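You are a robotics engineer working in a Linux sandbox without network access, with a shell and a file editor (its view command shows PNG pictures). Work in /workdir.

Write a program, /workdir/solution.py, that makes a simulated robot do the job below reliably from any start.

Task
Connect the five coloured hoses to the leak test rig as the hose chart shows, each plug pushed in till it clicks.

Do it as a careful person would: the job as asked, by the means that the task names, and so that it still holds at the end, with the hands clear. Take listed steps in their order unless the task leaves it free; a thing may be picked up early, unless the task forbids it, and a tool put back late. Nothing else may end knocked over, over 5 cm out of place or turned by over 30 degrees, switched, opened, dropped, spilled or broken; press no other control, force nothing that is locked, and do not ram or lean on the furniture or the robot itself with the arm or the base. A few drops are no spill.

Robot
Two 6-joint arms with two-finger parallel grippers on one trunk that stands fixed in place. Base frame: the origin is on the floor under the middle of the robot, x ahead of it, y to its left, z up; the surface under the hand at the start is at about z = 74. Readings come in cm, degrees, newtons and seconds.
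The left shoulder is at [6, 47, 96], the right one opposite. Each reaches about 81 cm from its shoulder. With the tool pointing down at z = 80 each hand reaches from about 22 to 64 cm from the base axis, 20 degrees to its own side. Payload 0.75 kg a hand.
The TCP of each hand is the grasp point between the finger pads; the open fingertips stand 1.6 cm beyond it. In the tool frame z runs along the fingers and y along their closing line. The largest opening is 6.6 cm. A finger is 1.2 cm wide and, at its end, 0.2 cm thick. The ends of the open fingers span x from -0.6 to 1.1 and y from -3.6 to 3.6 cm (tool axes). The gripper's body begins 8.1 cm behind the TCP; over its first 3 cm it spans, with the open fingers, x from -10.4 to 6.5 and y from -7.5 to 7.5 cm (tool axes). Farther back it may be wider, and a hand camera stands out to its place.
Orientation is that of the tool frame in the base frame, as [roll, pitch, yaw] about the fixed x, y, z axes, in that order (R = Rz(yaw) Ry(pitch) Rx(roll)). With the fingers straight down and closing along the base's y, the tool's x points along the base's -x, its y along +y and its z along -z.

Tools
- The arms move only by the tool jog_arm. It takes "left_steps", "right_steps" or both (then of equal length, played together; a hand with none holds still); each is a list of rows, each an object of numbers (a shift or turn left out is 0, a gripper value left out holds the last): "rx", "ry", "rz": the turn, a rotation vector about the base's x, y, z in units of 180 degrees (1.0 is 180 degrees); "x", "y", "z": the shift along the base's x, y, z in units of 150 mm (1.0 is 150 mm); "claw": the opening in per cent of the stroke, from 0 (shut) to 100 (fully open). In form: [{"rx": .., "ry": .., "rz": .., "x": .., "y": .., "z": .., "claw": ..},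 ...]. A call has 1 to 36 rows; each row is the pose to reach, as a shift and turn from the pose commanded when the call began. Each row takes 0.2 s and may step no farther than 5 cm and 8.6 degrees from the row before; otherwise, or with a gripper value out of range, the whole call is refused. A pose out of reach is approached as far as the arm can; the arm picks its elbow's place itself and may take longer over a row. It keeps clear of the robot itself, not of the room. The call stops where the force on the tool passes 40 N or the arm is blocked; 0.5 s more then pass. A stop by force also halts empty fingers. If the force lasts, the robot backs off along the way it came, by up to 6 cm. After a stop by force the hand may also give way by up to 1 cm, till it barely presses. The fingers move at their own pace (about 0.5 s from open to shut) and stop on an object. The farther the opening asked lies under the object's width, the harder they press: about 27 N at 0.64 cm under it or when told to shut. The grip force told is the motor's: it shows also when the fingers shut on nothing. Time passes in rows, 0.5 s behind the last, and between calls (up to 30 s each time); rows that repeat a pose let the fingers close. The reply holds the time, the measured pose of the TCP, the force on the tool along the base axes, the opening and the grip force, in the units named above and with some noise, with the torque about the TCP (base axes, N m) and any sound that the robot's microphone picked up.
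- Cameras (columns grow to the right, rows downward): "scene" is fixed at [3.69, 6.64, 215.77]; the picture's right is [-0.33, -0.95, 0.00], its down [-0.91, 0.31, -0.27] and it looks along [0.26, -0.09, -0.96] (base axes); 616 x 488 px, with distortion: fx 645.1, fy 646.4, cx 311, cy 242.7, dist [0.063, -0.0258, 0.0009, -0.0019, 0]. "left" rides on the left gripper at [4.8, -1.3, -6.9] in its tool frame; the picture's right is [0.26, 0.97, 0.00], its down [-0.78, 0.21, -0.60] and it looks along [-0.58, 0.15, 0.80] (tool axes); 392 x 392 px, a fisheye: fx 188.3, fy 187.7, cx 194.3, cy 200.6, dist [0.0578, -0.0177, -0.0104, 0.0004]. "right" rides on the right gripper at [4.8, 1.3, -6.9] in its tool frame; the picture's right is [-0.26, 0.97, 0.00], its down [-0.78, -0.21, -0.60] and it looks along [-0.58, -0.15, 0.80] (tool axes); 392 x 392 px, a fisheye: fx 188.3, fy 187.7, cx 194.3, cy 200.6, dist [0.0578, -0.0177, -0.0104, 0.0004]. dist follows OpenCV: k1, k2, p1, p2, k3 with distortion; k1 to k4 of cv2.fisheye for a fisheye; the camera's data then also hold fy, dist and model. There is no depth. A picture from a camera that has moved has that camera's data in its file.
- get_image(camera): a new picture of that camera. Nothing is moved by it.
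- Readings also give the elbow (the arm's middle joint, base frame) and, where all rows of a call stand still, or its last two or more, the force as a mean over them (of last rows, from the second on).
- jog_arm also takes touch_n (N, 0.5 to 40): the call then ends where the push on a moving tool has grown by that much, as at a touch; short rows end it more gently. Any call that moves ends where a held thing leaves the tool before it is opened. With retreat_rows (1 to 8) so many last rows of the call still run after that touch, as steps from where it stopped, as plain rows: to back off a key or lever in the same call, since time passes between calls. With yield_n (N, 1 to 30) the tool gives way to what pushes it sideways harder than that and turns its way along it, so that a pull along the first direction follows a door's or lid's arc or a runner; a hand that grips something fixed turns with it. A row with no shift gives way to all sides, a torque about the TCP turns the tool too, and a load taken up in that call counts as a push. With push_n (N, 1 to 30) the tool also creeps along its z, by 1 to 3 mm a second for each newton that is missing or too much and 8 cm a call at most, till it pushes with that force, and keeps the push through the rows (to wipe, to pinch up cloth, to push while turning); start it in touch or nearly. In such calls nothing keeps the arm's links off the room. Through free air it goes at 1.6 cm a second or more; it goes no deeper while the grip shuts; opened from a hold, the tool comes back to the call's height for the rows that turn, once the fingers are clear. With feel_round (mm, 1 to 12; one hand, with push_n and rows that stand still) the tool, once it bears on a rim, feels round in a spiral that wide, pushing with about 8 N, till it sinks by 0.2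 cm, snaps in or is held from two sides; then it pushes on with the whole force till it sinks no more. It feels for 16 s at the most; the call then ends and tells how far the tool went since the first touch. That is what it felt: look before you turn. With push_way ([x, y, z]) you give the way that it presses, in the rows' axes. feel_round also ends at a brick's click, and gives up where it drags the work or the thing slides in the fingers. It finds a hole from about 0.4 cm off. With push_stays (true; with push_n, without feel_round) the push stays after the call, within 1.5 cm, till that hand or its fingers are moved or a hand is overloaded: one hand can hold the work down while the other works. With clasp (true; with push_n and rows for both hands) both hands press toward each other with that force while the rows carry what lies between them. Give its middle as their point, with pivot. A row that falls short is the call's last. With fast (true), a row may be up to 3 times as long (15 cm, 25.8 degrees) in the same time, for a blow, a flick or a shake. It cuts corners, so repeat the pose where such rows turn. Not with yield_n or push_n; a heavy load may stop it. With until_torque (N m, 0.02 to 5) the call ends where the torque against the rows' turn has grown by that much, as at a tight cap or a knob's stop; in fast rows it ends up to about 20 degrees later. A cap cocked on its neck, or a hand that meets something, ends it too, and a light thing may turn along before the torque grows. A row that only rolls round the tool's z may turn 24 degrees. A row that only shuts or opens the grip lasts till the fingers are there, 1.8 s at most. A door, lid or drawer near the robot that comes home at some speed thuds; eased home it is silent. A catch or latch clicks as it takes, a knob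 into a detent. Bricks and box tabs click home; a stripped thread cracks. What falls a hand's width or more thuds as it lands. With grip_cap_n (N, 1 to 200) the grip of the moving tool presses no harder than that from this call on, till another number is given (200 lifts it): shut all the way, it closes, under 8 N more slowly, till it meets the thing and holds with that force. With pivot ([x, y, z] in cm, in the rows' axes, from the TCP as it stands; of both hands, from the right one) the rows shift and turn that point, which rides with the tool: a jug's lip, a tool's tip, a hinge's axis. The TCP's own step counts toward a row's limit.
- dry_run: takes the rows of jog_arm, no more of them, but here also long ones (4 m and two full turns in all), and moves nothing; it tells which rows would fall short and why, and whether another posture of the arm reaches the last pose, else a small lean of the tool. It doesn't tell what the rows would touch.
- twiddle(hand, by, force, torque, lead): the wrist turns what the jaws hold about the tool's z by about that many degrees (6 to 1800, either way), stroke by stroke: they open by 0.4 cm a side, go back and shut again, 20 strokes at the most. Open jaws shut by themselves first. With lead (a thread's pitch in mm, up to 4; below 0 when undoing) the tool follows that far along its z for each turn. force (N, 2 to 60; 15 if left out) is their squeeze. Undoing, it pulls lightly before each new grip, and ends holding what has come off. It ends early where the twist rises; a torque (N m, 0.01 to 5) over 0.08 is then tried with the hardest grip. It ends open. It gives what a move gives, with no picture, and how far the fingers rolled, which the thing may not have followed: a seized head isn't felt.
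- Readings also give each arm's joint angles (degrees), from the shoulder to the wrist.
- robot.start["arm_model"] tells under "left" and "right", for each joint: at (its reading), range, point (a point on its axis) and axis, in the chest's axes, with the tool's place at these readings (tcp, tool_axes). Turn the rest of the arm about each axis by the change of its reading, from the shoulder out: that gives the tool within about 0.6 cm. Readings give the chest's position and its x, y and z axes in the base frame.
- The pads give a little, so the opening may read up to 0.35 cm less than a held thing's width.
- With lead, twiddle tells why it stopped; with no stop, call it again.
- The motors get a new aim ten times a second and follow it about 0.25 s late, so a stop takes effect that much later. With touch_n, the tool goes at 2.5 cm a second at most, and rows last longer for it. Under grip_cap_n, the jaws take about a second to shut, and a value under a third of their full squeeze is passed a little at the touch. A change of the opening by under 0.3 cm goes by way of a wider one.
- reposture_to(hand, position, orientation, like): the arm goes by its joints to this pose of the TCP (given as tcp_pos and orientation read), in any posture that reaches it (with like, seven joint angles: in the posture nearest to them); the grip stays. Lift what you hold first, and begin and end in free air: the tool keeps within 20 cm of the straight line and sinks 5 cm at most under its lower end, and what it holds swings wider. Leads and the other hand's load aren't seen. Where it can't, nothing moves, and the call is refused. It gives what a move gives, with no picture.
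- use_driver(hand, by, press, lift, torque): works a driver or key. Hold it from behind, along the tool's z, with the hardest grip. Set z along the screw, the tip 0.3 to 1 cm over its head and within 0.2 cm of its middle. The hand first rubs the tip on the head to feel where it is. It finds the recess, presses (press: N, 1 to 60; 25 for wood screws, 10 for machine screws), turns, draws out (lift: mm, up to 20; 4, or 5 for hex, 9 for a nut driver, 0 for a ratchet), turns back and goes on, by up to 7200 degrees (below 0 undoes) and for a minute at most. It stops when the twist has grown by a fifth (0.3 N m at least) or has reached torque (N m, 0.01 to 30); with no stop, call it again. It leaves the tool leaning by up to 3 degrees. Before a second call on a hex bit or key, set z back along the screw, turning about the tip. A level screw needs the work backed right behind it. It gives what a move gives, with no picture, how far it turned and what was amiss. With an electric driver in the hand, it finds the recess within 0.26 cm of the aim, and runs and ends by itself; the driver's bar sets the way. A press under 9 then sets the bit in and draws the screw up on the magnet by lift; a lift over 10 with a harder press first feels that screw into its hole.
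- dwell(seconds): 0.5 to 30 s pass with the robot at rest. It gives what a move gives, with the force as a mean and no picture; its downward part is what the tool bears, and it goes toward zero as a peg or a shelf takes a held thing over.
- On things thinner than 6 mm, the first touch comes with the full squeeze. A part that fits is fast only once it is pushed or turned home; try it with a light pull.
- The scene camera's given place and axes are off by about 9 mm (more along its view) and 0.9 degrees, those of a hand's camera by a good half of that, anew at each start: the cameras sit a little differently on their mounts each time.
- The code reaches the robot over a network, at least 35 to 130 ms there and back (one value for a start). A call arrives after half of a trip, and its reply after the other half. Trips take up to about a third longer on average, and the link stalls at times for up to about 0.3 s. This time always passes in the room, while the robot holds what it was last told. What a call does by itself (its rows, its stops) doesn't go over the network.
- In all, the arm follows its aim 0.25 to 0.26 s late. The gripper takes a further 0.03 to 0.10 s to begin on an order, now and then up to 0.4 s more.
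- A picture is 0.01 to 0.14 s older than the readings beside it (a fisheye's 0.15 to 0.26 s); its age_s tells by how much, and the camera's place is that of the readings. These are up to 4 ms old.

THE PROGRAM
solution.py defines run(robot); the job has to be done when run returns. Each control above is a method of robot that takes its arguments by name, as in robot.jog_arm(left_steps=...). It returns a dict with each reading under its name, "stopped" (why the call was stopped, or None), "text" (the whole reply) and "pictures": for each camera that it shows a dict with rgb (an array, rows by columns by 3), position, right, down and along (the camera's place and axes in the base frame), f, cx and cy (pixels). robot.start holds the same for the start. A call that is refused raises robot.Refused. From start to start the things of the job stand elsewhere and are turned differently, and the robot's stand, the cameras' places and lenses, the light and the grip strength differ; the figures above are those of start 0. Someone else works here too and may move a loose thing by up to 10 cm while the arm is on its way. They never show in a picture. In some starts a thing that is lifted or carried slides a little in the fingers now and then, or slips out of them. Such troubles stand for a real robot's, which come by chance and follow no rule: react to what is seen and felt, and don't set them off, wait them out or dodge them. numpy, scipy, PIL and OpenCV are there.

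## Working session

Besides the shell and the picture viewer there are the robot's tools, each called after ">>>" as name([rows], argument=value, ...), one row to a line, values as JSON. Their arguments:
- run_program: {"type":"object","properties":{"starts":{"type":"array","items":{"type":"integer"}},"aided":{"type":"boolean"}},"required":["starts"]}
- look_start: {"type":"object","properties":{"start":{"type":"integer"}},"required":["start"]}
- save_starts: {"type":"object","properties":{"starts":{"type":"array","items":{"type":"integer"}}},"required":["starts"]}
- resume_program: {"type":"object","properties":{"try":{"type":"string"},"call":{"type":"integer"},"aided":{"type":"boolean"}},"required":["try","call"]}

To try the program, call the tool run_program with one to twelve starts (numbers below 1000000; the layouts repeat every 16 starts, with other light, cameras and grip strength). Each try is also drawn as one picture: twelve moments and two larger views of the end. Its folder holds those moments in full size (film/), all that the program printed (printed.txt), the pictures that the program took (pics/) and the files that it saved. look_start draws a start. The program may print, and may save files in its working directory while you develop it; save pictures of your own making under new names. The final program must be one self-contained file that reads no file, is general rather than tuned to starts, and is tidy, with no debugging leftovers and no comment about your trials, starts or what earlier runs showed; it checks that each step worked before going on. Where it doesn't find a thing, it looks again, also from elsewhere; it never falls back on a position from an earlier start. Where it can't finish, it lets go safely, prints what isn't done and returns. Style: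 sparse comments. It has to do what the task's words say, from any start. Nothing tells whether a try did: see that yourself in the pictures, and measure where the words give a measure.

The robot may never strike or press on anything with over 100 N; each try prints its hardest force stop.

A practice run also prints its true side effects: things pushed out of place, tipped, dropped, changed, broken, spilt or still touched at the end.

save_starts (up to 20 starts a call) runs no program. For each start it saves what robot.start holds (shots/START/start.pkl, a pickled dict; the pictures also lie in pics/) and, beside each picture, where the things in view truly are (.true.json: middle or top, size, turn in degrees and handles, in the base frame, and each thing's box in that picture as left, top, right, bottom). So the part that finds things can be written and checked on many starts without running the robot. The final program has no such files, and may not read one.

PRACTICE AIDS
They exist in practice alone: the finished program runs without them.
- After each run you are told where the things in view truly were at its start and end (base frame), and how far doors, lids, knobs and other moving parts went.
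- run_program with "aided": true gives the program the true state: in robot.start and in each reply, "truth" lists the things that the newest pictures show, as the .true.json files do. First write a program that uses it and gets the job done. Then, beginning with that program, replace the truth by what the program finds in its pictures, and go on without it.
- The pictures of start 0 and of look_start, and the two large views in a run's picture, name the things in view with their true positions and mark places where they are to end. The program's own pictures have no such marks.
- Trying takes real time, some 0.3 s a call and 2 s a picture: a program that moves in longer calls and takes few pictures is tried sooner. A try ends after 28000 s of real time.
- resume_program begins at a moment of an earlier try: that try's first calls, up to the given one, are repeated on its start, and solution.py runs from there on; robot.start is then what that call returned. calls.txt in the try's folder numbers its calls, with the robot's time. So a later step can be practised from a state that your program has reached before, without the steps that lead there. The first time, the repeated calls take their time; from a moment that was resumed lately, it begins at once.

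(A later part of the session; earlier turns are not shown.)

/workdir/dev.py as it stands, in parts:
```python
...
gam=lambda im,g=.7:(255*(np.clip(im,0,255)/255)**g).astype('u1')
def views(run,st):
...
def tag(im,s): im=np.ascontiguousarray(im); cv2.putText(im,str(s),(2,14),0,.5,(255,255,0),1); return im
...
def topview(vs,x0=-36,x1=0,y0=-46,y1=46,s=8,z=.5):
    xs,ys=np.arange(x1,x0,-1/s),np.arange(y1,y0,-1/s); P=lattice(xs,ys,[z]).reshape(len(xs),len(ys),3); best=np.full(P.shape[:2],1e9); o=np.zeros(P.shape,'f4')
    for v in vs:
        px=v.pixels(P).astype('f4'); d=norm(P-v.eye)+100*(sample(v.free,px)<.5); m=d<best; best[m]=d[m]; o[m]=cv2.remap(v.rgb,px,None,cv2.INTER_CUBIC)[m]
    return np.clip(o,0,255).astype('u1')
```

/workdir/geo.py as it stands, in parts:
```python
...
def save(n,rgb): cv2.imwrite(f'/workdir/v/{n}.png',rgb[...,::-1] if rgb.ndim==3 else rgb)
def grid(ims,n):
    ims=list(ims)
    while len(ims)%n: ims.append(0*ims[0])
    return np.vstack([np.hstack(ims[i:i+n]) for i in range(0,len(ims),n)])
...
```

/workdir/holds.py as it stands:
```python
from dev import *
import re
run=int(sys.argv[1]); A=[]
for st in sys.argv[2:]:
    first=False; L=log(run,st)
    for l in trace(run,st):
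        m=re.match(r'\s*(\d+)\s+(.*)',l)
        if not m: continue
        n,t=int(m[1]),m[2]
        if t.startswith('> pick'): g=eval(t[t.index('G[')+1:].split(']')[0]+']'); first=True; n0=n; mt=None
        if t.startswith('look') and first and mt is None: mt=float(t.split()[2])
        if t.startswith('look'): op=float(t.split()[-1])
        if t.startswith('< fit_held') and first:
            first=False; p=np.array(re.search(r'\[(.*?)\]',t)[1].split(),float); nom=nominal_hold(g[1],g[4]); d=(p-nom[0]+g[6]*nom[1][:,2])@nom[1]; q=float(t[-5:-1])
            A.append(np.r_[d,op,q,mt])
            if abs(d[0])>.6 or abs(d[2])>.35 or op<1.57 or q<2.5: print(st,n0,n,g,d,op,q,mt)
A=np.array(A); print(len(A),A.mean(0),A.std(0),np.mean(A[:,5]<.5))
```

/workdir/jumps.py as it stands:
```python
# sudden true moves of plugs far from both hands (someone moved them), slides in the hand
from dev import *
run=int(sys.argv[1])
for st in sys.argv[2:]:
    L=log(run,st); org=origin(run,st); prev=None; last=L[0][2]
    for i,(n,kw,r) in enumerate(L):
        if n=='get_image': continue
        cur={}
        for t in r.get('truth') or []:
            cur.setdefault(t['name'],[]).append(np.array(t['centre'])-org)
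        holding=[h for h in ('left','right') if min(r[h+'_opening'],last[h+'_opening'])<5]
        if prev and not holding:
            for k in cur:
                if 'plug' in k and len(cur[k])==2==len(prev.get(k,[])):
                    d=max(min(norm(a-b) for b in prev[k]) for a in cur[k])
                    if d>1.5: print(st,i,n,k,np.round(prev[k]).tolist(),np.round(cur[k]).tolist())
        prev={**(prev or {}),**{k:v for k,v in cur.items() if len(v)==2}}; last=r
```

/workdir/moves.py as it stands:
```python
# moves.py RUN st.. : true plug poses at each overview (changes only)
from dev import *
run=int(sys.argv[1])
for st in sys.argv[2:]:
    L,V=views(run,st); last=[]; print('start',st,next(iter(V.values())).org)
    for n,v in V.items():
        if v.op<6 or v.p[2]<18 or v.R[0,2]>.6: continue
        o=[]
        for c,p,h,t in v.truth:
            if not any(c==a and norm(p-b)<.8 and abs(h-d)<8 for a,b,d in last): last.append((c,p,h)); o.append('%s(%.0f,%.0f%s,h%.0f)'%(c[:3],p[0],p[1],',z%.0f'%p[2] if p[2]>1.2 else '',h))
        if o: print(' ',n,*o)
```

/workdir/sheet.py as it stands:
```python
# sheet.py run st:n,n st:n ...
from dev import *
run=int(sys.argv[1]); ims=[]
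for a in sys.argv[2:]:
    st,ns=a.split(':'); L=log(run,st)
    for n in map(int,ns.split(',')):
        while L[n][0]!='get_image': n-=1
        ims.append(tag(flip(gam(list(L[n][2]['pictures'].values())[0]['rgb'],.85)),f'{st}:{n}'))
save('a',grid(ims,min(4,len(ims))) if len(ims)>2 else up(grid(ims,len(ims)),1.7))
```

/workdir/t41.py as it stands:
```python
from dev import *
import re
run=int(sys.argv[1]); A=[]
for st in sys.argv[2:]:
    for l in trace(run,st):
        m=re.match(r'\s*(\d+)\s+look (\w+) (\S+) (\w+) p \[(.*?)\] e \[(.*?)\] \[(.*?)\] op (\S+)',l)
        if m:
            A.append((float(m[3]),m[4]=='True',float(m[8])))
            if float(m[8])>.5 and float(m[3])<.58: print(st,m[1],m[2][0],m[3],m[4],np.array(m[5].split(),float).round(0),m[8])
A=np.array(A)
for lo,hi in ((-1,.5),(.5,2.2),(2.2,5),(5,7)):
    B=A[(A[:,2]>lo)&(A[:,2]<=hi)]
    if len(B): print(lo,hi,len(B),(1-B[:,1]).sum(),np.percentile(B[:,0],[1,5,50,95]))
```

>>> run_program(starts=[103,105,106,111,98,100,104,109,97,102,110,108], aided=true)

```text
start 103: the program ran to its end; ended at 615 s after 451 calls; force stops 0; side effects: none; picture: runs/014_start103/film.png
truly, at the start (base frame, cm): black hose middle [32.6, 9.3, 74.4]; black hose plug middle [45.1, 12.1, 74.8], turned -90.0 degrees; black hose plug middle [45.0, 6.6, 74.8], turned -90.0 degrees; blue hose middle [38.5, 14.6, 74.3]; blue hose plug middle [47.8, 23.3, 74.8], turned -59.0 degrees; blue hose plug middle [50.6, 18.7, 74.8], turned -59.0 degrees; yellow hose middle [30.1, -8.8, 74.4]; yellow hose plug middle [43.3, -9.8, 74.8], turned -100.0 degrees; yellow hose plug middle [41.3, -13.5, 74.8], turned -98.0 degrees; red hose middle [36.7, -29.7, 74.3]; red hose plug middle [48.7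, -25.4, 74.8], turned -82.0 degrees; red hose plug middle [49.4, -30.8, 74.8], turned -82.0 degrees; green hose middle [38.6, -3.5, 74.3]; green hose plug middle [50.7, 0.8, 74.8], turned -82.0 degrees; green hose plug middle [51.2, -4.6, 74.8], turned -82.0 degrees
truly, at the end (base frame, cm): black hose middle [43.3, 23.6, 76.6]; black hose plug middle [54.7, 33.5, 79.0], turned -90.0 degrees; black hose plug middle [54.7, 14.5, 79.0], turned -90.0 degrees; blue hose middle [42.8, 16.7, 76.5]; blue hose plug middle [54.7, 24.0, 79.0], turned -90.0 degrees; blue hose plug middle [54.6, 9.0, 79.0], turned -90.0 degrees; yellow hose middle [43.0, 1.7, 76.4]; yellow hose plug middle [54.7, 3.5, 79.0], turned -90.0 degrees; yellow hose plug middle [54.6, -4.5, 79.0], turned -89.0 degrees; red hose middle [43.4, -19.5, 76.7]; red hose plug middle [54.7, -10.0, 79.0], turned -89.0 degrees; red hose plug middle [54.7, -24.5, 79.0], turned -90.0 degrees; green hose middle [43.2, -23.6, 76.6]; green hose plug middle [54.6, -15.5, 79.0], turned -90.0 degrees; hose chart middle [80.0, 5.1, 87.5], turned -91.0 degrees
All five hoses are connected.
real 1393 cpu 119

start 105: the program ran to its end; ended at 528 s after 397 calls; force stops 0; side effects: none; picture: runs/014_start105/film.png
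truly, at the start (base frame, cm): black hose middle [29.4, 16.9, 74.4]; black hose plug middle [41.1, 22.0, 74.8], turned -80.0 degrees; black hose plug middle [42.1, 16.7, 74.8], turned -79.0 degrees; blue hose middle [31.0, 35.3, 74.3]; blue hose plug middle [43.7, 36.6, 74.8], turned -97.0 degrees; blue hose plug middle [43.1, 31.2, 74.8], turned -97.0 degrees; yellow hose middle [30.8, -2.7, 74.3]; yellow hose plug middle [43.3, -5.8, 74.8], turned -116.0 degrees; yellow hose plug middle [40.9, -10.7, 74.8], turned -116.0 degrees; red hose middle [30.4, -15.0, 74.3]; red hose plug middle [43.1, -16.2, 74.8], turned -107.0 degrees; red hose plug middle [41.5, -21.3, 74.8], turned -107.0 degrees; green hose middle [28.8, 9.3, 74.3]; green hose plug middle [40.9, 5.8, 74.8], turned -114.0 degrees; green hose plug middle [38.8, 1.0, 74.8], turned -119.0 degrees
truly, at the end (base frame, cm): black hose middle [38.4, 28.3, 76.6]; black hose plug middle [49.7, 38.5, 79.0], turned -90.0 degrees; black hose plug middle [49.7, 19.5, 79.0], turned -91.0 degrees; blue hose middle [39.1, 25.3, 76.5]; blue hose plug middle [49.7, 29.0, 79.0], turned -90.0 degrees; blue hose plug middle [49.6, 14.0, 79.0], turned -91.0 degrees; yellow hose middle [37.5, 4.6, 76.5]; yellow hose plug middle [49.7, 8.5, 79.0], turned -90.0 degrees; yellow hose plug middle [49.7, 0.5, 79.0], turned -90.0 degrees; red hose middle [37.8, -12.5, 76.6]; red hose plug middle [49.7, -5.0, 79.0], turned -90.0 degrees; red hose plug middle [49.7, -19.5, 79.0], turned -90.0 degrees; green hose middle [38.3, -18.9, 76.5]; green hose plug middle [49.7, -10.5, 79.0], turned -90.0 degrees; green hose plug middle [49.7, -28.7, 79.0], turned -89.0 degrees; hose chart middle [74.1, 7.1, 87.5], turned -88.0 degrees
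All five hoses are connected.
real 1235 cpu 110

start 106: the program ran to its end; ended at 570 s after 431 calls; force stops 0; side effects: none; picture: runs/014_start106/film.png
truly, at the start (base frame, cm): black hose middle [28.2, 15.3, 74.3]; black hose plug middle [40.9, 14.0, 74.8], turned -108.0 degrees; black hose plug middle [39.3, 8.9, 74.8], turned -108.0 degrees; blue hose middle [31.6, 35.8, 74.3]; blue hose plug middle [43.2, 30.5, 74.8], turned -127.0 degrees; blue hose plug middle [40.0, 26.1, 74.8], turned -127.0 degrees; yellow hose middle [33.4, -15.4, 74.3]; yellow hose plug middle [45.8, -12.1, 74.8], turned -87.0 degrees; yellow hose plug middle [46.0, -17.5, 74.8], turned -87.0 degrees; red hose middle [32.9, -26.4, 74.3]; red hose plug middle [45.0, -22.3, 74.8], turned -83.0 degrees; red hose plug middle [45.6, -27.7, 74.8], turned -83.0 degrees; green hose middle [29.3, -2.6, 74.3]; green hose plug middle [41.9, -0.7, 74.8], turned -94.0 degrees; green hose plug middle [41.6, -6.1, 74.8], turned -94.0 degrees
truly, at the end (base frame, cm): black hose middle [38.4, 22.7, 76.7]; black hose plug middle [49.7, 33.5, 79.0], turned -90.0 degrees; black hose plug middle [49.6, 14.5, 79.0], turned -90.0 degrees; blue hose middle [38.6, 19.5, 76.8]; blue hose plug middle [49.7, 24.0, 79.0], turned -90.0 degrees; blue hose plug middle [49.7, 9.0, 79.0], turned -90.0 degrees; yellow hose middle [37.5, -0.7, 76.6]; yellow hose plug middle [49.7, 3.5, 79.0], turned -90.0 degrees; yellow hose plug middle [49.7, -4.5, 79.0], turned -90.0 degrees; red hose middle [38.4, -19.7, 76.7]; red hose plug middle [49.7, -10.0, 79.0], turned -89.0 degrees; red hose plug middle [49.6, -24.5, 79.0], turned -89.0 degrees; green hose middle [38.2, -23.8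, 76.6]; green hose plug middle [49.7, -15.5, 79.0], turned -89.0 degrees; green hose plug middle [49.7, -33.7, 79.0], turned -90.0 degrees; hose chart middle [73.8, -1.6, 87.5], turned -89.0 degrees
All five hoses are connected.
real 1308 cpu 113

start 111: the program ran to its end; ended at 549 s after 398 calls; force stops 0; side effects: none; picture: runs/014_start111/film.png
truly, at the start (base frame, cm): black hose middle [34.3, 15.0, 74.3]; black hose plug middle [47.0, 16.2, 74.8], turned -97.0 degrees; black hose plug middle [46.3, 10.8, 74.8], turned -97.0 degrees; blue hose middle [36.0, 28.9, 74.3]; blue hose plug middle [48.7, 27.2, 74.8], turned -110.0 degrees; blue hose plug middle [46.9, 22.1, 74.8], turned -110.0 degrees; yellow hose middle [32.6, -16.0, 74.3]; yellow hose plug middle [44.7, -20.0, 74.8], turned -121.0 degrees; yellow hose plug middle [42.0, -24.7, 74.8], turned -121.0 degrees; red hose middle [38.8, -32.4, 74.3]; red hose plug middle [50.7, -27.7, 74.8], turned -80.0 degrees; red hose plug middle [51.6, -33.0, 74.8], turned -80.0 degrees; green hose middle [38.4, -0.4, 74.3]; green hose plug middle [50.6, 3.4, 74.8], turned -85.0 degrees
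truly, at the end (base frame, cm): black hose middle [43.4, 18.3, 76.6]; black hose plug middle [54.7, 28.5, 79.0], turned -90.0 degrees; black hose plug middle [54.7, 9.5, 79.0], turned -91.0 degrees; blue hose middle [43.8, 14.9, 76.9]; blue hose plug middle [54.7, 19.0, 79.0], turned -90.0 degrees; blue hose plug middle [54.7, 4.0, 79.0], turned -91.0 degrees; yellow hose middle [42.8, -4.2, 76.2]; yellow hose plug middle [54.7, -1.5, 79.0], turned -90.0 degrees; yellow hose plug middle [54.7, -9.5, 79.0], turned -90.0 degrees; red hose middle [42.8, -22.5, 76.6]; red hose plug middle [54.7, -15.0, 79.0], turned -90.0 degrees; red hose plug middle [54.7, -29.5, 79.0], turned -90.0 degrees; green hose middle [43.2, -29.3, 76.7]; green hose plug middle [54.7, -20.5, 79.0], turned -90.0 degrees; green hose plug middle [54.7, -38.7, 79.0], turned -90.0 degrees
All five hoses are connected.
real 1327 cpu 101

start 98: the program ran to its end; ended at 660 s after 487 calls; force stops 3, the hardest at 40 N; side effects: none; picture: runs/014_start98/film.png
truly, at the start (base frame, cm): black hose middle [37.4, 13.4, 74.5]; black hose plug middle [47.8, 19.1, 74.8], turned -83.0 degrees; black hose plug middle [51.3, 13.0, 74.8], turned -84.0 degrees; blue hose middle [28.0, 23.9, 74.3]; blue hose plug middle [37.4, 32.6, 74.8], turned -60.0 degrees; blue hose plug middle [40.1, 27.9, 74.8], turned -60.0 degrees; yellow hose middle [37.9, -14.6, 74.3]; yellow hose plug middle [48.5, -7.3, 74.8], turned -68.0 degrees; yellow hose plug middle [50.5, -12.3, 74.8], turned -68.0 degrees; red hose middle [31.5, -24.5, 74.3]; red hose plug middle [44.2, -22.5, 74.8], turned -93.0 degrees; red hose plug middle [43.9, -27.9, 74.8], turned -93.0 degrees; green hose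 middle [39.6, 9.7, 74.3]; green hose plug middle [50.9, 3.8, 74.8], turned -128.0 degrees; green hose plug middle [47.5, -0.4, 74.8], turned -130.0 degrees
truly, at the end (base frame, cm): black hose middle [43.4, 28.0, 76.6]; black hose plug middle [54.7, 38.5, 79.0], turned -90.0 degrees; black hose plug middle [54.7, 19.5, 79.0], turned -90.0 degrees; blue hose middle [44.5, 25.2, 76.1]; blue hose plug middle [54.7, 29.0, 79.0], turned -90.0 degrees; blue hose plug middle [54.7, 14.0, 79.0], turned -90.0 degrees; yellow hose middle [42.5, 4.4, 76.5]; yellow hose plug middle [54.7, 8.5, 79.0], turned -90.0 degrees; yellow hose plug middle [54.7, 0.5, 79.0], turned -90.0 degrees; red hose middle [42.8, -12.3, 76.6]; red hose plug middle [54.7, -5.0, 79.0], turned -89.0 degrees; red hose plug middle [54.7, -19.5, 79.0], turned -90.0 degrees; green hose middle [43.1, -19.8, 76.6]; green hose plug middle [54.7, -10.5, 79.0], turned -90.0 degrees; green hose plug middle [54.6, -28.7, 79.0], turned -89.0 degrees; hose chart middle [77.9, 6.4, 87.5], turned -91.0 degrees
All five hoses are connected.
real 1482 cpu 123

start 100: the program ran to its end; ended at 768 s after 535 calls; force stops 0; side effects: none; picture: runs/014_start100/film.png
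truly, at the start (base frame, cm): black hose middle [31.4, 20.4, 74.3]; black hose plug middle [43.3, 15.8, 74.8], turned -123.0 degrees; black hose plug middle [40.4, 11.3, 74.8], turned -123.0 degrees; blue hose middle [38.5, 37.2, 74.3]; blue hose plug middle [51.0, 40.0, 74.8], turned -90.0 degrees; blue hose plug middle [51.0, 34.6, 74.8], turned -90.0 degrees; yellow hose middle [39.2, -16.7, 74.3]; yellow hose plug middle [51.3, -12.5, 74.8], turned -83.0 degrees; yellow hose plug middle [52.0, -17.8, 74.8], turned -83.0 degrees; red hose middle [28.8, -29.8, 74.3]; red hose plug middle [38.6, -21.6, 74.8], turned -62.0 degrees; red hose plug middle [41.1, -26.4, 74.8], turned -62.0 degrees; green hose middle [35.0, 2.2, 74.3]; green hose plug middle [47.8, 3.1, 74.8], turned -98.0 degrees; green hose plug middle [47.0, -2.2, 74.8], turned -98.0 degrees
truly, at the end (base frame, cm): black hose middle [43.7, 28.4, 76.2]; black hose plug middle [54.7, 38.5, 79.0], turned -90.0 degrees; black hose plug middle [54.7, 19.5, 79.0], turned -90.0 degrees; blue hose middle [42.8, 21.7, 76.6]; blue hose plug middle [54.7, 29.0, 79.0], turned -90.0 degrees; blue hose plug middle [54.7, 14.0, 79.0], turned -91.0 degrees; yellow hose middle [42.5, 4.3, 76.7]; yellow hose plug middle [54.7, 8.5, 79.0], turned -91.0 degrees; yellow hose plug middle [54.7, 0.5, 79.0], turned -90.0 degrees; red hose middle [43.3, -14.4, 76.7]; red hose plug middle [54.7, -5.0, 79.0], turned -88.0 degrees; red hose plug middle [54.7, -19.5, 79.0], turned -90.0 degrees; green hose middle [43.2, -18.5, 76.6]; green hose plug middle [54.7, -10.5, 79.0], turned -89.0 degrees; green hose plug middle [54.7, -28.7, 79.0], turned -90.0 degrees; hose chart middle [78.7, 4.7, 87.5], turned -92.0 degrees
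the left arm stopped: stopped in row 1 (left hand): the held thing left the tool; the commanded pose is now the measured one
the right arm stopped: stopped in row 1 (right hand): the held thing left the tool; the commanded pose is now the measured one
All five hoses are connected.
real 1652 cpu 137

start 104: the program ran to its end; ended at 745 s after 560 calls; force stops 0; side effects: none; picture: runs/014_start104/film.png
truly, at the start (base frame, cm): black hose middle [35.8, 15.2, 74.3]; black hose plug middle [47.9, 19.4, 74.8], turned -83.0 degrees; black hose plug middle [48.6, 14.0, 74.8], turned -83.0 degrees; blue hose middle [31.9, 36.0, 74.3]; blue hose plug middle [43.7, 41.1, 74.8], turned -79.0 degrees; blue hose plug middle [44.7, 35.8, 74.8], turned -79.0 degrees; yellow hose middle [32.4, -10.0, 74.4]; yellow hose plug middle [45.3, -9.3, 74.8], turned -94.0 degrees; yellow hose plug middle [44.3, -14.4, 74.8], turned -99.0 degrees; red hose middle [38.4, -27.5, 74.3]; red hose plug middle [51.0, -25.2, 74.8], turned -92.0 degrees; red hose plug middle [50.8, -30.6, 74.8], turned -92.0 degrees; green hose middle [33.7, -6.0, 74.5]; green hose plug middle [43.7, 2.1, 74.8], turned -66.0 degrees; green hose plug middle [46.0, -2.7, 74.8], turned -64.0 degrees
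truly, at the end (base frame, cm): black hose middle [43.9, 26.1, 76.8]; black hose plug middle [54.6, 38.5, 79.0], turned -89.0 degrees; black hose plug middle [54.5, 19.5, 79.0], turned -90.0 degrees; blue hose middle [42.9, 22.5, 76.7]; blue hose plug middle [54.7, 29.0, 79.0], turned -91.0 degrees; blue hose plug middle [54.7, 14.0, 79.0], turned -90.0 degrees; yellow hose middle [49.1, -2.4, 79.1]; yellow hose plug middle [54.7, 8.5, 79.0], turned -89.0 degrees; yellow hose plug middle [54.7, 0.5, 79.0], turned -89.0 degrees; red hose middle [42.9, -12.3, 76.4]; red hose plug middle [54.6, -5.0, 79.0], turned -90.0 degrees; red hose plug middle [54.7, -19.5, 79.0], turned -89.0 degrees; green hose middle [43.1, -19.5, 76.7]; green hose plug middle [54.6, -10.5, 79.0], turned -90.0 degrees; green hose plug middle [54.6, -28.7, 79.0], turned -90.0 degrees; hose chart middle [78.8, 0.8, 87.5], turned -93.0 degrees
the right arm stopped: stopped in row 3 (right hand): the held thing left the tool; the commanded pose is now the measured one
the right arm stopped: stopped in row 1 (right hand): the held thing left the tool; the commanded pose is now the measured one
the left arm stopped: stopped in row 18 (left hand): the held thing left the tool; the commanded pose is now the measured one
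the green plug was not gripped well
All five hoses are connected.
real 1662 cpu 145

start 109: the program ran to its end; ended at 665 s after 507 calls; force stops 0; side effects: none; picture: runs/014_start109/film.png
truly, at the start (base frame, cm): black hose middle [37.4, 17.0, 74.4]; black hose plug middle [49.0, 11.5, 74.8], turned -127.0 degrees; black hose plug middle [45.6, 7.3, 74.8], turned -129.0 degrees; blue hose middle [39.4, 23.6, 74.4]; blue hose plug middle [52.3, 25.5, 74.8], turned -94.0 degrees; blue hose plug middle [51.5, 20.1, 74.8], turned -94.0 degrees; yellow hose middle [26.9, -18.2, 74.5]; yellow hose plug middle [38.6, -13.6, 74.8], turned -85.0 degrees; yellow hose plug middle [39.8, -19.0, 74.9], turned -85.0 degrees; red hose middle [36.2, -24.7, 74.4]; red hose plug middle [48.5, -28.4, 74.8], turned -122.0 degrees; red hose plug middle [45.8, -33.1, 74.8], turned -118.0 degrees; green hose middle [33.5, -16.8, 74.4]; green hose plug middle [42.4, -7.6, 74.8], turned -56.0 degrees; green hose plug middle [45.3, -12.1, 74.8], turned -57.0 degrees
truly, at the end (base frame, cm): black hose middle [43.3, 19.3, 76.6]; black hose plug middle [54.7, 28.5, 79.0], turned -91.0 degrees; black hose plug middle [54.7, 9.5, 79.0], turned -90.0 degrees; blue hose middle [42.8, 11.5, 76.5]; blue hose plug middle [54.7, 19.0, 79.0], turned -90.0 degrees; blue hose plug middle [54.7, 4.0, 79.0], turned -90.0 degrees; yellow hose middle [42.5, -5.4, 76.6]; yellow hose plug middle [54.6, -1.5, 79.0], turned -90.0 degrees; yellow hose plug middle [54.7, -9.5, 79.0], turned -89.0 degrees; red hose middle [42.8, -22.6, 76.5]; red hose plug middle [54.7, -15.0, 79.0], turned -89.0 degrees; red hose plug middle [54.7, -29.5, 79.0], turned -90.0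 degrees; green hose middle [43.4, -29.2, 76.5]; green hose plug middle [54.7, -20.5, 79.0], turned -89.0 degrees; green hose plug middle [54.7, -38.7, 79.0], turned -90.0 degrees; hose chart middle [80.6, -8.0, 87.5], turned -90.0 degrees
All five hoses are connected.
real 1559 cpu 139

start 97: the program ran to its end; ended at 672 s after 493 calls; force stops 1, the hardest at 40 N; side effects: none; picture: runs/014_start97/film.png
truly, at the start (base frame, cm): black hose middle [34.4, -0.3, 74.4]; black hose plug middle [44.2, 8.1, 74.8], turned -60.0 degrees; black hose plug middle [46.6, 3.4, 74.8], turned -65.0 degrees; blue hose middle [35.4, 26.6, 74.3]; blue hose plug middle [47.7, 22.8, 74.8], turned -119.0 degrees; blue hose plug middle [45.0, 18.1, 74.8], turned -119.0 degrees; yellow hose middle [33.5, -24.7, 74.3]; yellow hose plug middle [45.8, -21.1, 74.8], turned -86.0 degrees; yellow hose plug middle [46.2, -26.5, 74.8], turned -86.0 degrees; red hose middle [29.8, -37.8, 74.3]; red hose plug middle [42.6, -38.2, 74.8], turned -104.0 degrees; red hose plug middle [41.3, -43.4, 74.8], turned -104.0 degrees; green hose middle [39.4, 0.8, 74.4]; green hose plug middle [51.5, -3.5, 74.8], turned -122.0 degrees; green hose plug middle [48.6, -8.1, 74.8], turned -119.0 degrees
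truly, at the end (base frame, cm): black hose middle [43.8, 11.2, 76.6]; black hose plug middle [54.6, 23.4, 79.0], turned -88.0 degrees; black hose plug middle [54.5, 4.4, 79.0], turned -89.0 degrees; blue hose middle [43.2, 7.8, 76.1]; blue hose plug middle [54.7, 14.0, 79.0], turned -90.0 degrees; blue hose plug middle [54.7, -1.0, 79.0], turned -90.0 degrees; yellow hose middle [48.5, -18.4, 79.4]; yellow hose plug middle [54.7, -6.5, 79.0], turned -90.0 degrees; yellow hose plug middle [54.7, -14.5, 79.0], turned -89.0 degrees; red hose middle [42.8, -27.4, 76.5]; red hose plug middle [54.7, -20.0, 79.0], turned -90.0 degrees; red hose plug middle [54.7, -34.5, 79.0], turned -90.0 degrees; green hose middle [47.6, -30.6, 77.5]; green hose plug middle [54.6, -43.7, 79.0], turned -91.0 degrees; green hose plug middle [54.7, -25.5, 79.0], turned -90.0 degrees; hose chart middle [79.3, -7.1, 87.5], turned -93.0 degrees
the green plug was not gripped well
the green hose was not gripped well
the right arm stopped: stopped in row 8 (right hand): the force on the tool passed its limit at 40 N (the readings are from after the stop); the commanded pose is now the measured one
All five hoses are connected.
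real 1691 cpu 126

start 102: the program ran to its end; ended at 1470 s after 1057 calls; force stops 1, the hardest at 47 N; side effects: none; picture: runs/014_start102/film.png
truly, at the start (base frame, cm): black hose middle [28.6, 2.1, 74.3]; black hose plug middle [37.9, 10.9, 74.8], turned -63.0 degrees; black hose plug middle [40.3, 6.7, 74.8], turned -57.0 degrees; blue hose middle [31.4, 22.5, 74.3]; blue hose plug middle [42.2, 29.5, 74.8], turned -69.0 degrees; blue hose plug middle [44.1, 24.5, 74.8], turned -69.0 degrees; yellow hose middle [33.3, -18.3, 74.4]; yellow hose plug middle [45.4, -14.4, 74.8], turned -91.0 degrees; yellow hose plug middle [46.1, -19.8, 74.8], turned -84.0 degrees; red hose middle [30.8, -21.2, 74.6]; red hose plug middle [42.7, -25.5, 74.8], turned -118.0 degrees; red hose plug middle [40.3, -29.9, 74.8], turned -121.0 degrees; green hose middle [37.5, 4.9, 74.4]; green hose plug middle [49.1, 10.2, 74.8], turned -77.0 degrees; green hose plug middle [50.2, 5.0, 74.8], turned -77.0 degrees
truly, at the end (base frame, cm): black hose middle [44.4, 20.1, 77.0]; black hose plug middle [54.6, 33.5, 79.0], turned -89.0 degrees; black hose plug middle [54.6, 14.5, 79.0], turned -89.0 degrees; blue hose middle [43.4, 15.0, 76.8]; blue hose plug middle [54.7, 24.0, 79.0], turned -90.0 degrees; blue hose plug middle [54.7, 9.0, 79.0], turned -90.0 degrees; yellow hose middle [43.2, -2.9, 76.6]; yellow hose plug middle [54.5, 3.5, 79.0], turned -90.0 degrees; red hose middle [44.9, -13.1, 77.2]; red hose plug middle [54.7, -24.5, 79.0], turned -91.0 degrees; green hose middle [34.9, -17.2, 75.5]; green hose plug middle [54.6, -15.5, 79.0], turned -89.0 degrees; green hose plug middle [22.0, -31.7, 74.8], turned 179.0 degrees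; hose chart middle [80.0, 5.4, 87.5], turned -89.0 degrees
the right arm stopped: stopped in row 2 (right hand): the held thing left the tool; the commanded pose is now the measured one
the right arm stopped: stopped in row 27 (right hand): the held thing left the tool; the commanded pose is now the measured one
the right arm stopped: stopped in row 1 (right hand): the held thing left the tool; the commanded pose is now the measured one
the green plug is no longer there
the green plug is no longer there
the green plug was not gripped well
a green plug was not found
the green plug was not gripped well
the green plug is no longer there
the green hose was not gripped well
the green plug is no longer there
the green hose was not gripped well
the green plug is no longer there
a green plug was not found
the green hose was not gripped well
the right arm stopped: stopped in row 2 (right hand): the arm was blocked (arm near the robot's body); the commanded pose is now the measured one
the right arm stopped: stopped in row 1 (right hand): the force on the tool passed its limit at 47 N (the readings are from after the stop); the commanded pose is now the measured one
a green plug was not found
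the green hose was not gripped well
a green plug was not found
Not connected: VOLUME
real 2635 cpu 330

start 110: the program ran to its end; ended at 632 s after 467 calls; force stops 1, the hardest at 40 N; side effects: none; picture: runs/014_start110/film.png
truly, at the start (base frame, cm): black hose middle [28.1, 5.3, 74.4]; black hose plug middle [40.7, 6.3, 74.8], turned -98.0 degrees; black hose plug middle [40.2, 0.9, 74.8], turned -97.0 degrees; blue hose middle [32.3, 29.3, 74.3]; blue hose plug middle [44.7, 32.6, 74.8], turned -87.0 degrees; blue hose plug middle [44.9, 27.2, 74.8], turned -87.0 degrees; yellow hose middle [30.7, -7.0, 74.3]; yellow hose plug middle [43.5, -6.5, 74.8], turned -100.0 degrees; yellow hose plug middle [42.6, -11.8, 74.8], turned -100.0 degrees; red hose middle [31.7, -35.6, 74.3]; red hose plug middle [42.8, -29.3, 74.8], turned -72.0 degrees; red hose plug middle [44.4, -34.4, 74.8], turned -72.0 degrees; green hose middle [39.7, 1.6, 74.3]; green hose plug middle [52.2, 4.1, 74.8], turned -91.0 degrees; green hose plug middle [52.1, -1.3, 74.8], turned -91.0 degrees
truly, at the end (base frame, cm): black hose middle [43.2, 23.6, 76.6]; black hose plug middle [54.6, 33.5, 79.0], turned -90.0 degrees; black hose plug middle [54.7, 14.5, 79.0], turned -89.0 degrees; blue hose middle [43.0, 16.3, 76.2]; blue hose plug middle [54.7, 24.0, 79.0], turned -90.0 degrees; blue hose plug middle [54.7, 9.0, 79.0], turned -90.0 degrees; yellow hose middle [48.4, 6.0, 78.1]; yellow hose plug middle [54.7, 3.5, 79.0], turned -91.0 degrees; yellow hose plug middle [54.7, -4.5, 79.0], turned -89.0 degrees; red hose middle [43.3, -19.4, 76.7]; red hose plug middle [54.7, -10.0, 79.0], turned -89.0 degrees; red hose plug middle [54.6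, -24.5, 79.0], turned -90.0 degrees; green hose middle [43.2, -23.5, 76.5]; green hose plug middle [54.7, -15.5, 79.0], turned -91.0 degrees; green hose plug middle [54.7, -33.7, 79.0], turned -90.0 degrees; hose chart middle [78.5, 5.3, 87.5], turned -90.0 degrees
the green plug was not gripped well
All five hoses are connected.
real 1515 cpu 124

start 108: the program ran to its end; ended at 551 s after 403 calls; force stops 0; side effects: none; picture: runs/014_start108/film.png
truly, at the start (base frame, cm): black hose middle [32.7, 3.8, 74.4]; black hose plug middle [40.6, 14.1, 74.8], turned -51.0 degrees; black hose plug middle [43.8, 9.8, 74.8], turned -50.0 degrees; blue hose middle [38.9, 23.8, 74.3]; blue hose plug middle [50.7, 28.7, 74.8], turned -80.0 degrees; blue hose plug middle [51.7, 23.4, 74.8], turned -80.0 degrees; yellow hose middle [33.9, -8.8, 74.3]; yellow hose plug middle [46.7, -7.6, 74.8], turned -97.0 degrees; yellow hose plug middle [46.0, -13.0, 74.8], turned -97.0 degrees; red hose middle [35.7, -29.5, 74.3]; red hose plug middle [46.6, -22.9, 74.8], turned -71.0 degrees; red hose plug middle [48.4, -28.0, 74.8], turned -71.0 degrees; green hose middle [38.7, 8.9, 74.3]; green hose plug middle [51.0, 12.5, 74.8], turned -86.0 degrees; green hose plug middle [51.4, 7.1, 74.8], turned -86.0 degrees
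truly, at the end (base frame, cm): black hose middle [43.5, 22.8, 76.7]; black hose plug middle [54.7, 33.5, 79.0], turned -90.0 degrees; black hose plug middle [54.7, 14.5, 79.0], turned -90.0 degrees; blue hose middle [43.5, 19.1, 76.5]; blue hose plug middle [54.7, 24.0, 79.0], turned -91.0 degrees; blue hose plug middle [54.7, 9.0, 79.0], turned -90.0 degrees; yellow hose middle [42.9, -0.2, 75.8]; yellow hose plug middle [54.7, 3.5, 79.0], turned -90.0 degrees; yellow hose plug middle [54.7, -4.5, 79.0], turned -90.0 degrees; red hose middle [42.8, -17.3, 76.4]; red hose plug middle [54.7, -10.0, 79.0], turned -89.0 degrees; red hose plug middle [54.6, -24.5, 79.0], turned -89.0 degrees; green hose middle [43.1, -24.8, 76.7]; green hose plug middle [54.7, -15.5, 79.0], turned -90.0 degrees; green hose plug middle [54.7, -33.7, 79.0], turned -92.0 degrees; hose chart middle [79.1, 6.3, 87.5], turned -86.0 degrees
All five hoses are connected.
real 1264 cpu 106
```

```bash
cd /workdir
python acts.py 14 102 104 97 100
```

```text
start 102
15 blu (-13,25,h21) L[t30 h21 r0 a-0.3] ins3@28 OK 
47 blu (-15,30,h55) L[t30 h54 r0 a-0.3] ins1@60 OK 
79 bla (-19,11,h28) L[t30 h27 r0 a-0.3] draw ins0@98 OK 
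118 bla (-18,7,h-58) L[t30 h-58 r-12 a-1.0] ins2@133 OK 
151 yel (-12,-14,h-0) R[t35 h0 r0 a-0.3] ins4@165 OK 
186 yel (-9,-21,h-24) R[t30 h-23 r0 a-0.3] ins5@200 x OK 
231 red (-17,-20,h-83) R[t30 h-83 r0 a-0.3] ins6@244 SLIP@245 
253 red (-16,-19,h-86) R[t25 h-86 r0 a-0.3] ins6@266 OK 
285 red (-20,-22,h-88) R[t30 h-88 r0 a-0.3] ins8@298 OK 
317 gre (-7,5,h-29) R[t40 h1 r12 a-0.3] draw SLIP@335 
344 gre search (-13,-1,h45) R[t30 h44 r0 a-0.3] BURD put@369 
379 gre search (-19,3,h27) R[t35 h42 r0 a-0.3] ins7@399 SLIP@400 
409 gre search (-32,-31,h-40) R[t35 h-39 r0 a-1.0] ! no longer there 
425 gre (-32,-31,h-39) R[t30 h-38 r0 a-0.3] ! no longer there 
438 gre search (-21,2,h31) R[t30 h15 r0 a-0.3] !not gripped well 
465 gre search (-19,3,h28) tug@473 
493 gre search (-22,-0,h27) tug@501 
520 gre search (-22,-8,h3) R[t30 h-11 r12 a-0.3] ins7@540 OK 
574 gre search g- 
626 gre search g- (-33,-31,h-70) R[t30 h-70 r0 a-0.3] !not gripped well 
656 gre search g- (-33,-31,h-71) R[t35 h-55 r0 a-0.3] ! no longer there 
678 gre search g- (-33,-31,h-70) tug@690 !not gripped well 
708 gre search g- (-33,-31,h-70) R[t30 h-69 r0 a-0.3] ! no longer there 
730 gre search g- (-33,-31,h-69) tug@754 !not gripped well 
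772 gre search g- (-33,-31,h-71) R[t35 h-56 r0 a-0.3] ! no longer there 
794 gre search g- 
846 gre (-33,-31,h-73) tug@849 !not gripped well 
867 gre (-33,-31,h-71) tug@870 STOP@877 
885 gre search g- (-33,-31,h-69) R[t40 h-84 r-12 a-0.3] STOP@913 
921 gre search g- 
973 gre search g- (-34,-32,h-86) tug@991 !not gripped well 
1009 gre search g- 
start 104
15 bla (-9,14,h6) L[t30 h6 r0 a-0.3] ins0@28 OK 
47 bla (-8,9,h-47) L[t30 h-62 r0 a-0.3] ins2@60 OK 
80 yel (-12,-14,h-5) L[t30 h-19 r-12 a-0.3] ins4@94 OK 
114 yel (-13,-20,h-35) R[t30 h-35 r0 a-0.3] ins5@130 SLIP@131 
140 yel (-11,-17,h-29) R[t35 h-28 r0 a-0.3] ins5@154 SLIP@155 
164 yel (-11,-16,h-28) R[t35 h-13 r0 a-0.3] ins5@178 x OK 
209 red (-6,-30,h-2) R[t30 h-1 r0 a-0.3] ins6@223 OK 
242 red (-6,-36,h-44) R[t30 h-43 r0 a-0.3] ins8@255 OK 
275 blu (-12,31,h6) L[t30 h21 r0 a-0.3] draw SLIP@291 
299 blu search (-14,37,h63) L[t35 h62 r0 a-0.3] ins1@315 OK 
334 blu search g- (-4,8,h-28) L[t30 h-27 r12 a-0.3] ins3@352 x OK 
381 gre search (-11,-1,h91) R[t30 h90 r-12 a-1.0] !not gripped well 
408 gre search (-11,1,h25) tug@416 
434 gre (-10,-1,h36) R[t35 h50 r0 a-0.3] draw ins9@454 x OK 
491 gre (-18,-4,h71) R[t30 h71 r0 a-0.3] ins7@510 OK g.03 g-.00 g-.13 g-.03 g-.01 g-.04 g.04 g.05 g-.02 g.03 
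start 97
15 blu (-12,28,h-29) L[t30 h-43 r-12 a-0.3] ins3@29 x OK 
60 blu (-9,33,h47) L[t30 h46 r0 a-0.3] ins1@73 OK 
92 bla (-13,18,h29) L[t30 h29 r0 a-0.3] ins0@105 OK 
124 bla (-8,11,h-10) tug@128 
148 bla (-14,7,h-26) L[t35 h-26 r0 a-0.3] ins2@164 OK 
185 yel (-11,-11,h5) R[t30 h5 r0 a-0.3] ins4@199 OK 
219 yel (-11,-17,h-44) R[t30 h-44 r0 a-0.3] ins5@232 OK 
252 red (-14,-28,h-14) R[t30 h-28 r0 a-0.3] ins6@265 OK 
285 red (-16,-34,h-63) R[t30 h-63 r0 a-0.3] ins8@298 OK 
317 gre search (-12,0,h-66) R[t30 h-66 r12 a-0.3] ins7@335 OK 
354 gre (-7,17,h13) R[t30 h28 r12 a-0.3] !not gripped well 
377 gre (-6,15,h-2) tug@381 !not gripped well 
399 gre (-8,16,h9) R[t25 h9 r12 a-1.0] ins9@416 STOP@417 
426 gre (-9,10,h12) R[t25 h26 r0 a0.3] ins9@445 OK g.06 g.00 g-.01 g.02 g.02 g-.01 g.01 g.00 g-.02 g.08 
start 100
15 blu (-6,30,h-0) L[t30 h14 r0 a-0.3] ins3@28 OK 
47 blu (-6,35,h44) L[t30 h43 r0 a-0.3] ins1@60 OK 
79 bla search (-14,11,h-31) L[t30 h-15 r0 a-0.3] draw ins0@101 OK 
121 bla search g- (-14,11,h-49) L[t30 h-33 r12 a-0.3] BURD put@145 
154 bla (-16,14,h-52) L[t25 h-52 r-12 a-1.0] BURD put@175 
184 bla (-17,15,h-51) L[t25 h-50 r-12 a-0.3] ins2@199 SLIP@200 
208 bla (-19,16,h-66) L[t25 h-66 r-12 a-0.3] ins2@223 OK 
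242 yel (-6,-18,h6) R[t40 h6 r0 a-0.3] draw SLIP@257 
266 yel (-7,-17,h12) R[t25 h12 r0 a-0.3] put@280 
290 yel (-15,-8,h29) L[t20 h14 r-12 a-1.0] draw ins4@307 OK 
328 yel (-10,-18,h-48) R[t30 h-48 r0 a-0.3] ins5@342 OK 
363 red (-18,-27,h29) R[t30 h28 r-12 a-0.3] ins6@377 OK 
397 red (-15,-32,h-58) R[t30 h-58 r0 a-0.3] ins8@410 OK 
429 gre (-10,-7,h-14) R[t35 h-14 r0 a-0.3] draw ins9@449 OK 
469 gre (-13,-9,h60) R[t30 h60 r0 a-0.3] ins7@485 OK g-.04 g-.02 g-.01 g.00 g-.01 g-.08 g.01 g-.03 g-.04 g.00 
```

```bash
cd /workdir && cat > tops.py <<'E'
# tops.py RUN st:n,n,.. : top views made of the overview ending at call n
from dev import *
run=int(sys.argv[1]); ims=[]
for a in sys.argv[2:]:
    st,ns=a.split(':'); L,V=views(run,st)
    for n in map(int,ns.split(',')):
        ks=sorted(k for k in V if k<=n)[-2:]
        ims.append(tag(gam(topview([V[k] for k in ks],x0=-36,x1=2,y0=-46,y1=42,s=6),.85),f'{st}:{n}'))
save('a',grid(ims,3 if len(ims)>4 else 2))
E
python tops.py 14 102:15,231,317,344,379,409,438,520,574; python moves.py 14 102 | cut -c1-260 | head -24
```

```text
start 102 [57.  0. 74.]
  13 bla(-19,11,h27) bla(-17,7,h33) blu(-15,30,h21) blu(-13,24,h21) yel(-12,-14,h-1) yel(-11,-20,h6) red(-14,-26,h-28) red(-17,-30,h-31) gre(-8,10,h13) gre(-7,5,h13)
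  45 blu(-15,30,h55) blu(-2,9,z5,h0)
  77 blu(-2,24,z5,h0)
  116 bla(-2,34,z5,h0) bla(-18,7,h-57) gre(-7,10,h-11) gre(-7,5,h2)
  149 bla(-2,14,z5,h0) gre(-5,8,h-8) gre(-7,5,h-30)
  184 yel(-2,3,z5,h2) yel(-9,-21,h-24) red(-14,-24,h-73) red(-20,-25,h-84)
  229 yel(-2,-4,z5,h0) red(-17,-20,h-84) red(-20,-21,h-87)
  251 red(-16,-19,h-86)
  283 red(-2,-10,z5,h0)
  315 red(-2,-24,z5,h0)
  342 gre(-13,-1,h44) gre(-34,-39,h-78)
  377 gre(-19,3,h26) gre(-32,-31,h-54)
  407 gre(-21,2,h30) gre(-32,-30,h-40)
  491 gre(-22,-0,h26)
  518 gre(-22,-8,h3) gre(-32,-30,h-28)
  572 gre(-2,-16,z5,h1) gre(-33,-31,h-71)
  919 gre(-34,-32,h-87)
  1007 gre(-35,-32,h-91)
```

View /workdir/v/a.png

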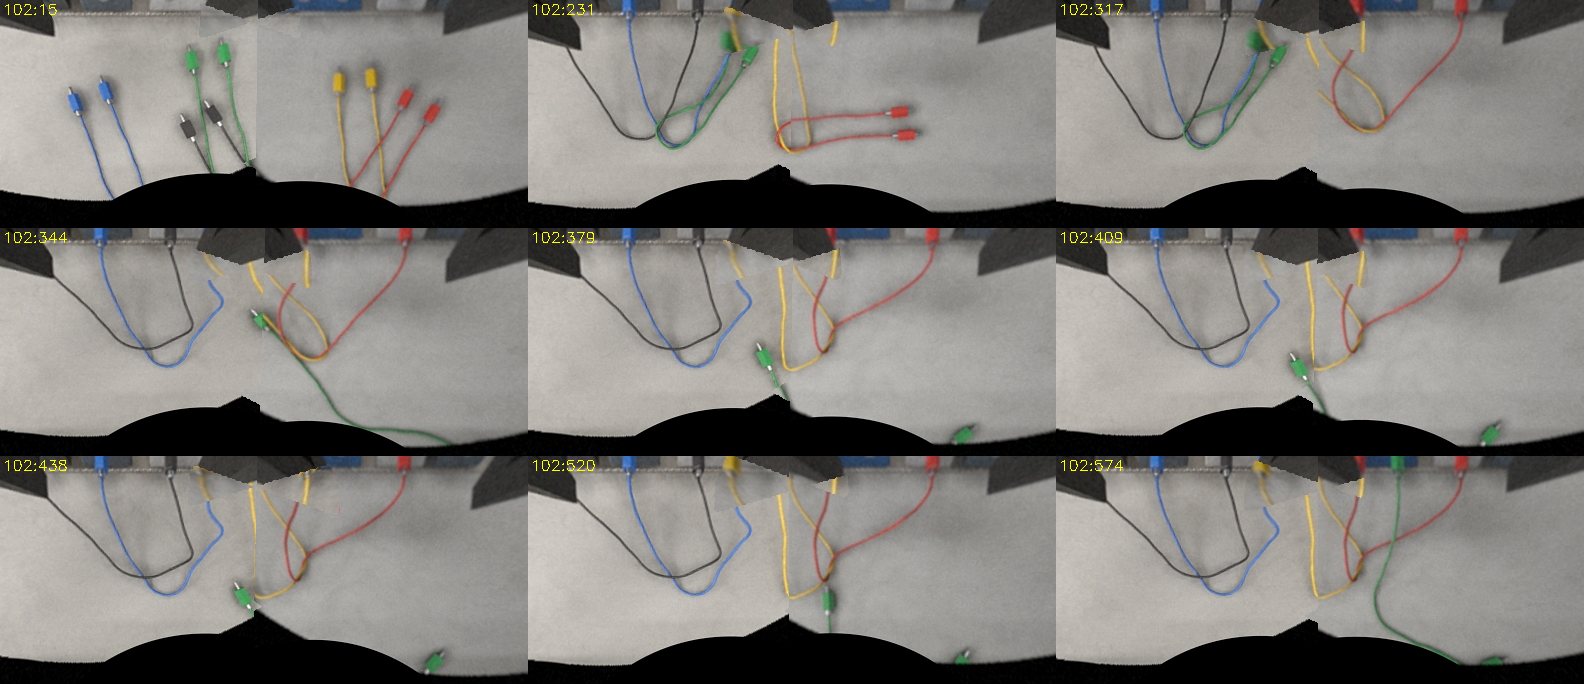

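```bash
cd /workdir && awk '($1>=409 && $1<=438)||($1>=626 && $1<=700)||($1>=867&&$1<=915)' runs/014_start102/trace.txt | grep -v -E "choose|connect|seat_gap|check|search|overview|p \[-1[67]\S* +-?(1[89]|2[01])\S* +2[012]" | cut -c1-140; python sheet.py 14 102:415,418,641,644,669,693,876,912
```

```text
 413   look left 0.73 True p [-22.09   2.76  11.82] e [ 0.39  0.46 -0.5 ] [-0.42 -1.79 -4.24] op 6.59
 417    look right 0.78 True p [-28.49 -31.35  12.53] e [ 0.46  0.39 -0.13] [ 3.12  2.64 -0.02] op 6.59
 417   < examine (green[-32.02 -30.93   0.81] h-40 p0 r-2 q0.72, V0.78)
 417   > pick (right, green[-32.02 -30.93   0.81] h-40 p0 r-2 q0.72, V0.78, G[3.0, 35.0, -39.9, -0.0, -1.0, 0.0, 0.0, 0.0])
 420    look right 0.01 False p [-38.48 -25.62  11.36] e [ 0.46  0.39 -0.13] [ 3.12  2.64 -0.02] op 6.59
 420   ! pick Failed('the green plug is no longer there')
 425   look right 0.81 True p [-18.18 -20.18  22.66] e [ 0.26  0.79 -0.25] [3.1  3.68 1.  ] op 6.59
 428    look right 0.79 True p [-29.81 -31.33  14.62] e [ 0.42  0.45 -0.14] [3.41 3.05 0.2 ] op 6.59
 428   < examine (green[-32.02 -30.87   0.81] h-39 p1 r-4 q0.74, V0.79)
 428   > pick (right, green[-32.02 -30.87   0.81] h-39 p1 r-4 q0.74, V0.79, G[3.0, 30.0, -38.9, 0.0, -0.3, 0.0, 0.0, 0.0])
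 431    look right 0.00 False p [-37.4  -27.62  10.91] e [ 0.42  0.45 -0.14] [3.41 3.05 0.2 ] op 6.59
 431   ! pick Failed('the green plug is no longer there')
 431  > let_go (right)
 629    look right 0.61 True p [ -6.24 -35.15  12.56] e [0.58 0.76 0.01] [4.47 2.19 0.33] op 6.59
 632   look right 0.65 True p [ -6.28 -37.16  12.29] e [ 0.65  0.77 -0.08] [4.65 2.3  0.17] op 6.59
 635   look right 0.79 True p [-21.35 -36.89  13.71] e [ 0.64  0.55 -0.13] [4.29 2.13 0.37] op 6.59
 638    look right 0.81 True p [-29.5  -32.02  13.69] e [ 0.35  0.52 -0.18] [ 3.39  2.66 -0.09] op 6.59
 638   < examine (green[-32.53 -31.29   0.81] h-70 p0 r-5 q0.70, V0.81)
 638   > pick (right, green[-32.53 -31.29   0.81] h-70 p0 r-5 q0.70, V0.81, G[3.0, 30.0, -70.1, 0.0, -0.3, 0.0, 0.0, 0.0])
 641    look right 0.27 False p [-34.8  -25.97   9.4 ] e [ 0.35  0.52 -0.18] [ 3.39  2.66 -0.09] op 6.57
 649   ! pick Failed('the green plug was not gripped well')
 649  > let_go (right)
 659    look right 0.64 True p [ -6.79 -35.69  12.83] e [ 0.61  0.8  -0.02] [4.49 2.36 0.28] op 6.59
 662   look right 0.65 True p [ -7.2  -33.44  12.36] e [ 0.5   0.81 -0.05] [4.54 2.36 0.59] op 6.59
 665   look right 0.78 True p [-21.68 -32.73  14.18] e [ 0.36  0.63 -0.07] [4.13 2.48 0.23] op 6.59
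 668    look right 0.80 True p [-30.25 -31.93  14.61] e [ 0.21  0.56 -0.18] [3.63 2.89 0.1 ] op 6.59
 668   < examine (green[-32.61 -31.29   0.82] h-71 p0 r-8 q0.67, V0.80)
 668   > pick (right, green[-32.61 -31.29   0.82] h-71 p0 r-8 q0.67, V0.80, G[3.4, 35.0, -55.8, 0.0, -0.3, 0.0, 0.0, 0.0])
 671    look right 0.00 False p [-36.67 -26.13  10.75] e [ 0.21  0.56 -0.18] [3.63 2.89 0.1 ] op 6.59
 671   ! pick Failed('the green plug is no longer there')
 671  > let_go (right)
 681    look right 0.64 True p [ -7.68 -36.08  12.2 ] e [ 0.54  0.86 -0.02] [4.54 2.26 0.07] op 6.59
 684   look right 0.30 False p [ -8.33 -41.67  12.06] e [ 0.54  0.86 -0.02] [4.54 2.26 0.07] op 6.59
 687   look right 0.59 True p [-22.9  -40.97  13.89] e [ 0.65  0.68 -0.06] [4.5  1.87 0.31] op 6.59
 690    look right 0.80 True p [-31.11 -31.94  14.44] e [ 0.19  0.59 -0.18] [3.63 2.91 0.04] op 6.59
 690   < examine (green[-32.61 -31.29   0.79] h-70 p-0 r-4 q0.71, V0.80)
 690   < plan_tug (3.55, G[3.4, 0.0, 71.3, 0.0, -1.0, 180.0, 0.3, 0.0], 3.70)
 690   > tug (right, green[-32.61 -31.29   0.79] h-70 p-0 r-4 q0.71, V0.80, G[3.4, 0.0, 71.3, 0.0, -1.0, 180.0, 0.3, 0.0], 3.70)
 693    look right 0.59 True p [-34.76 -26.95  10.52] e [ 0.43  0.68 -0.09] [3.   2.72 0.38] op 6.59
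 870    look right 0.80 True p [-31.09 -32.56  15.06] e [ 0.17  0.56 -0.22] [3.66 2.95 0.13] op 6.59
 870   < examine (green[-32.63 -31.32   0.8 ] h-71 p-0 r-7 q0.68, V0.80)
 870   < plan_tug (2.34, G[3.4, 30.0, 100.5, 0.0, -0.3, 180.0, 0.3, 0.0], 3.70)
 870   > tug (right, green[-32.63 -31.32   0.8 ] h-71 p-0 r-7 q0.68, V0.80, G[3.4, 30.0, 100.5, 0.0, -0.3, 180.0, 0.3, 0.0], 3.70)
 873    look right -0.28 False p [-36.42 -33.38  11.04] e [ 0.17  0.56 -0.22] [3.66 2.95 0.13] op 6.59
 877    * stopped in row 2 (right hand): the arm was blocked (arm near the robot's body); the commanded pose is now the measured one None
 877   ! tug Failed("the right arm stopped: stopped in row 2 (right hand): the arm was blocked (arm near the robot's body); the commanded po
 877  > let_go (right)
 885   look right 0.80 True p [-17.27 -20.78  19.66] e [ 0.17  0.69 -0.29] [3.18 3.14 0.67] op 6.59
 888    look right 0.63 True p [ -6.22 -38.37   7.33] e [ 0.68  0.7  -0.08] [4.87 2.32 0.35] op 6.59
 891   look right 0.29 False p [ -6.43 -39.43   8.15] e [ 0.68  0.7  -0.08] [4.87 2.32 0.35] op 6.59
 894   look right 0.68 True p [-21.58 -39.21   9.84] e [ 0.65  0.41 -0.08] [4.11 1.93 0.13] op 6.59
 897   look right 0.68 True p [ -5.97 -27.16   8.76] e [ 0.39  0.66 -0.01] [4.95 2.32 1.04] op 6.59
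 900   look right 0.72 True p [-20.76 -26.6   10.2 ] e [ 0.32  0.6  -0.16] [ 3.54  2.46 -0.31] op 6.59
 903    look right 0.79 True p [-29.4  -32.87  11.32] e [ 0.41  0.43 -0.16] [ 3.41  2.49 -0.37] op 6.59
 903   < examine (green[-32.57 -31.33   0.82] h-69 p1 r4 q0.67, V0.79)
 903   < plan_tug (4.21, G[3.4, 25.0, 101.7, 0.0, -0.3, 180.0, 0.3, 0.0], 3.70)
 903   > pick (right, green[-32.57 -31.33   0.82] h-69 p1 r4 q0.67, V0.79, G[2.8, 40.0, -84.3, -12.0, -0.3, 0.0, 0.0, 0.0])
 906    look right 0.00 False p [-31.54 -24.2    8.29] e [ 0.41  0.43 -0.16] [ 3.41  2.49 -0.37] op 6.59
 913    * stopped in row 1 (right hand): the force on the tool passed its limit at 47 N (the readings are from after the stop); the commande
 913   ! pick Failed('the right arm stopped: stopped in row 1 (right hand): the force on the tool passed its limit at 47 N (the readings are
 913  > let_go (right)
```

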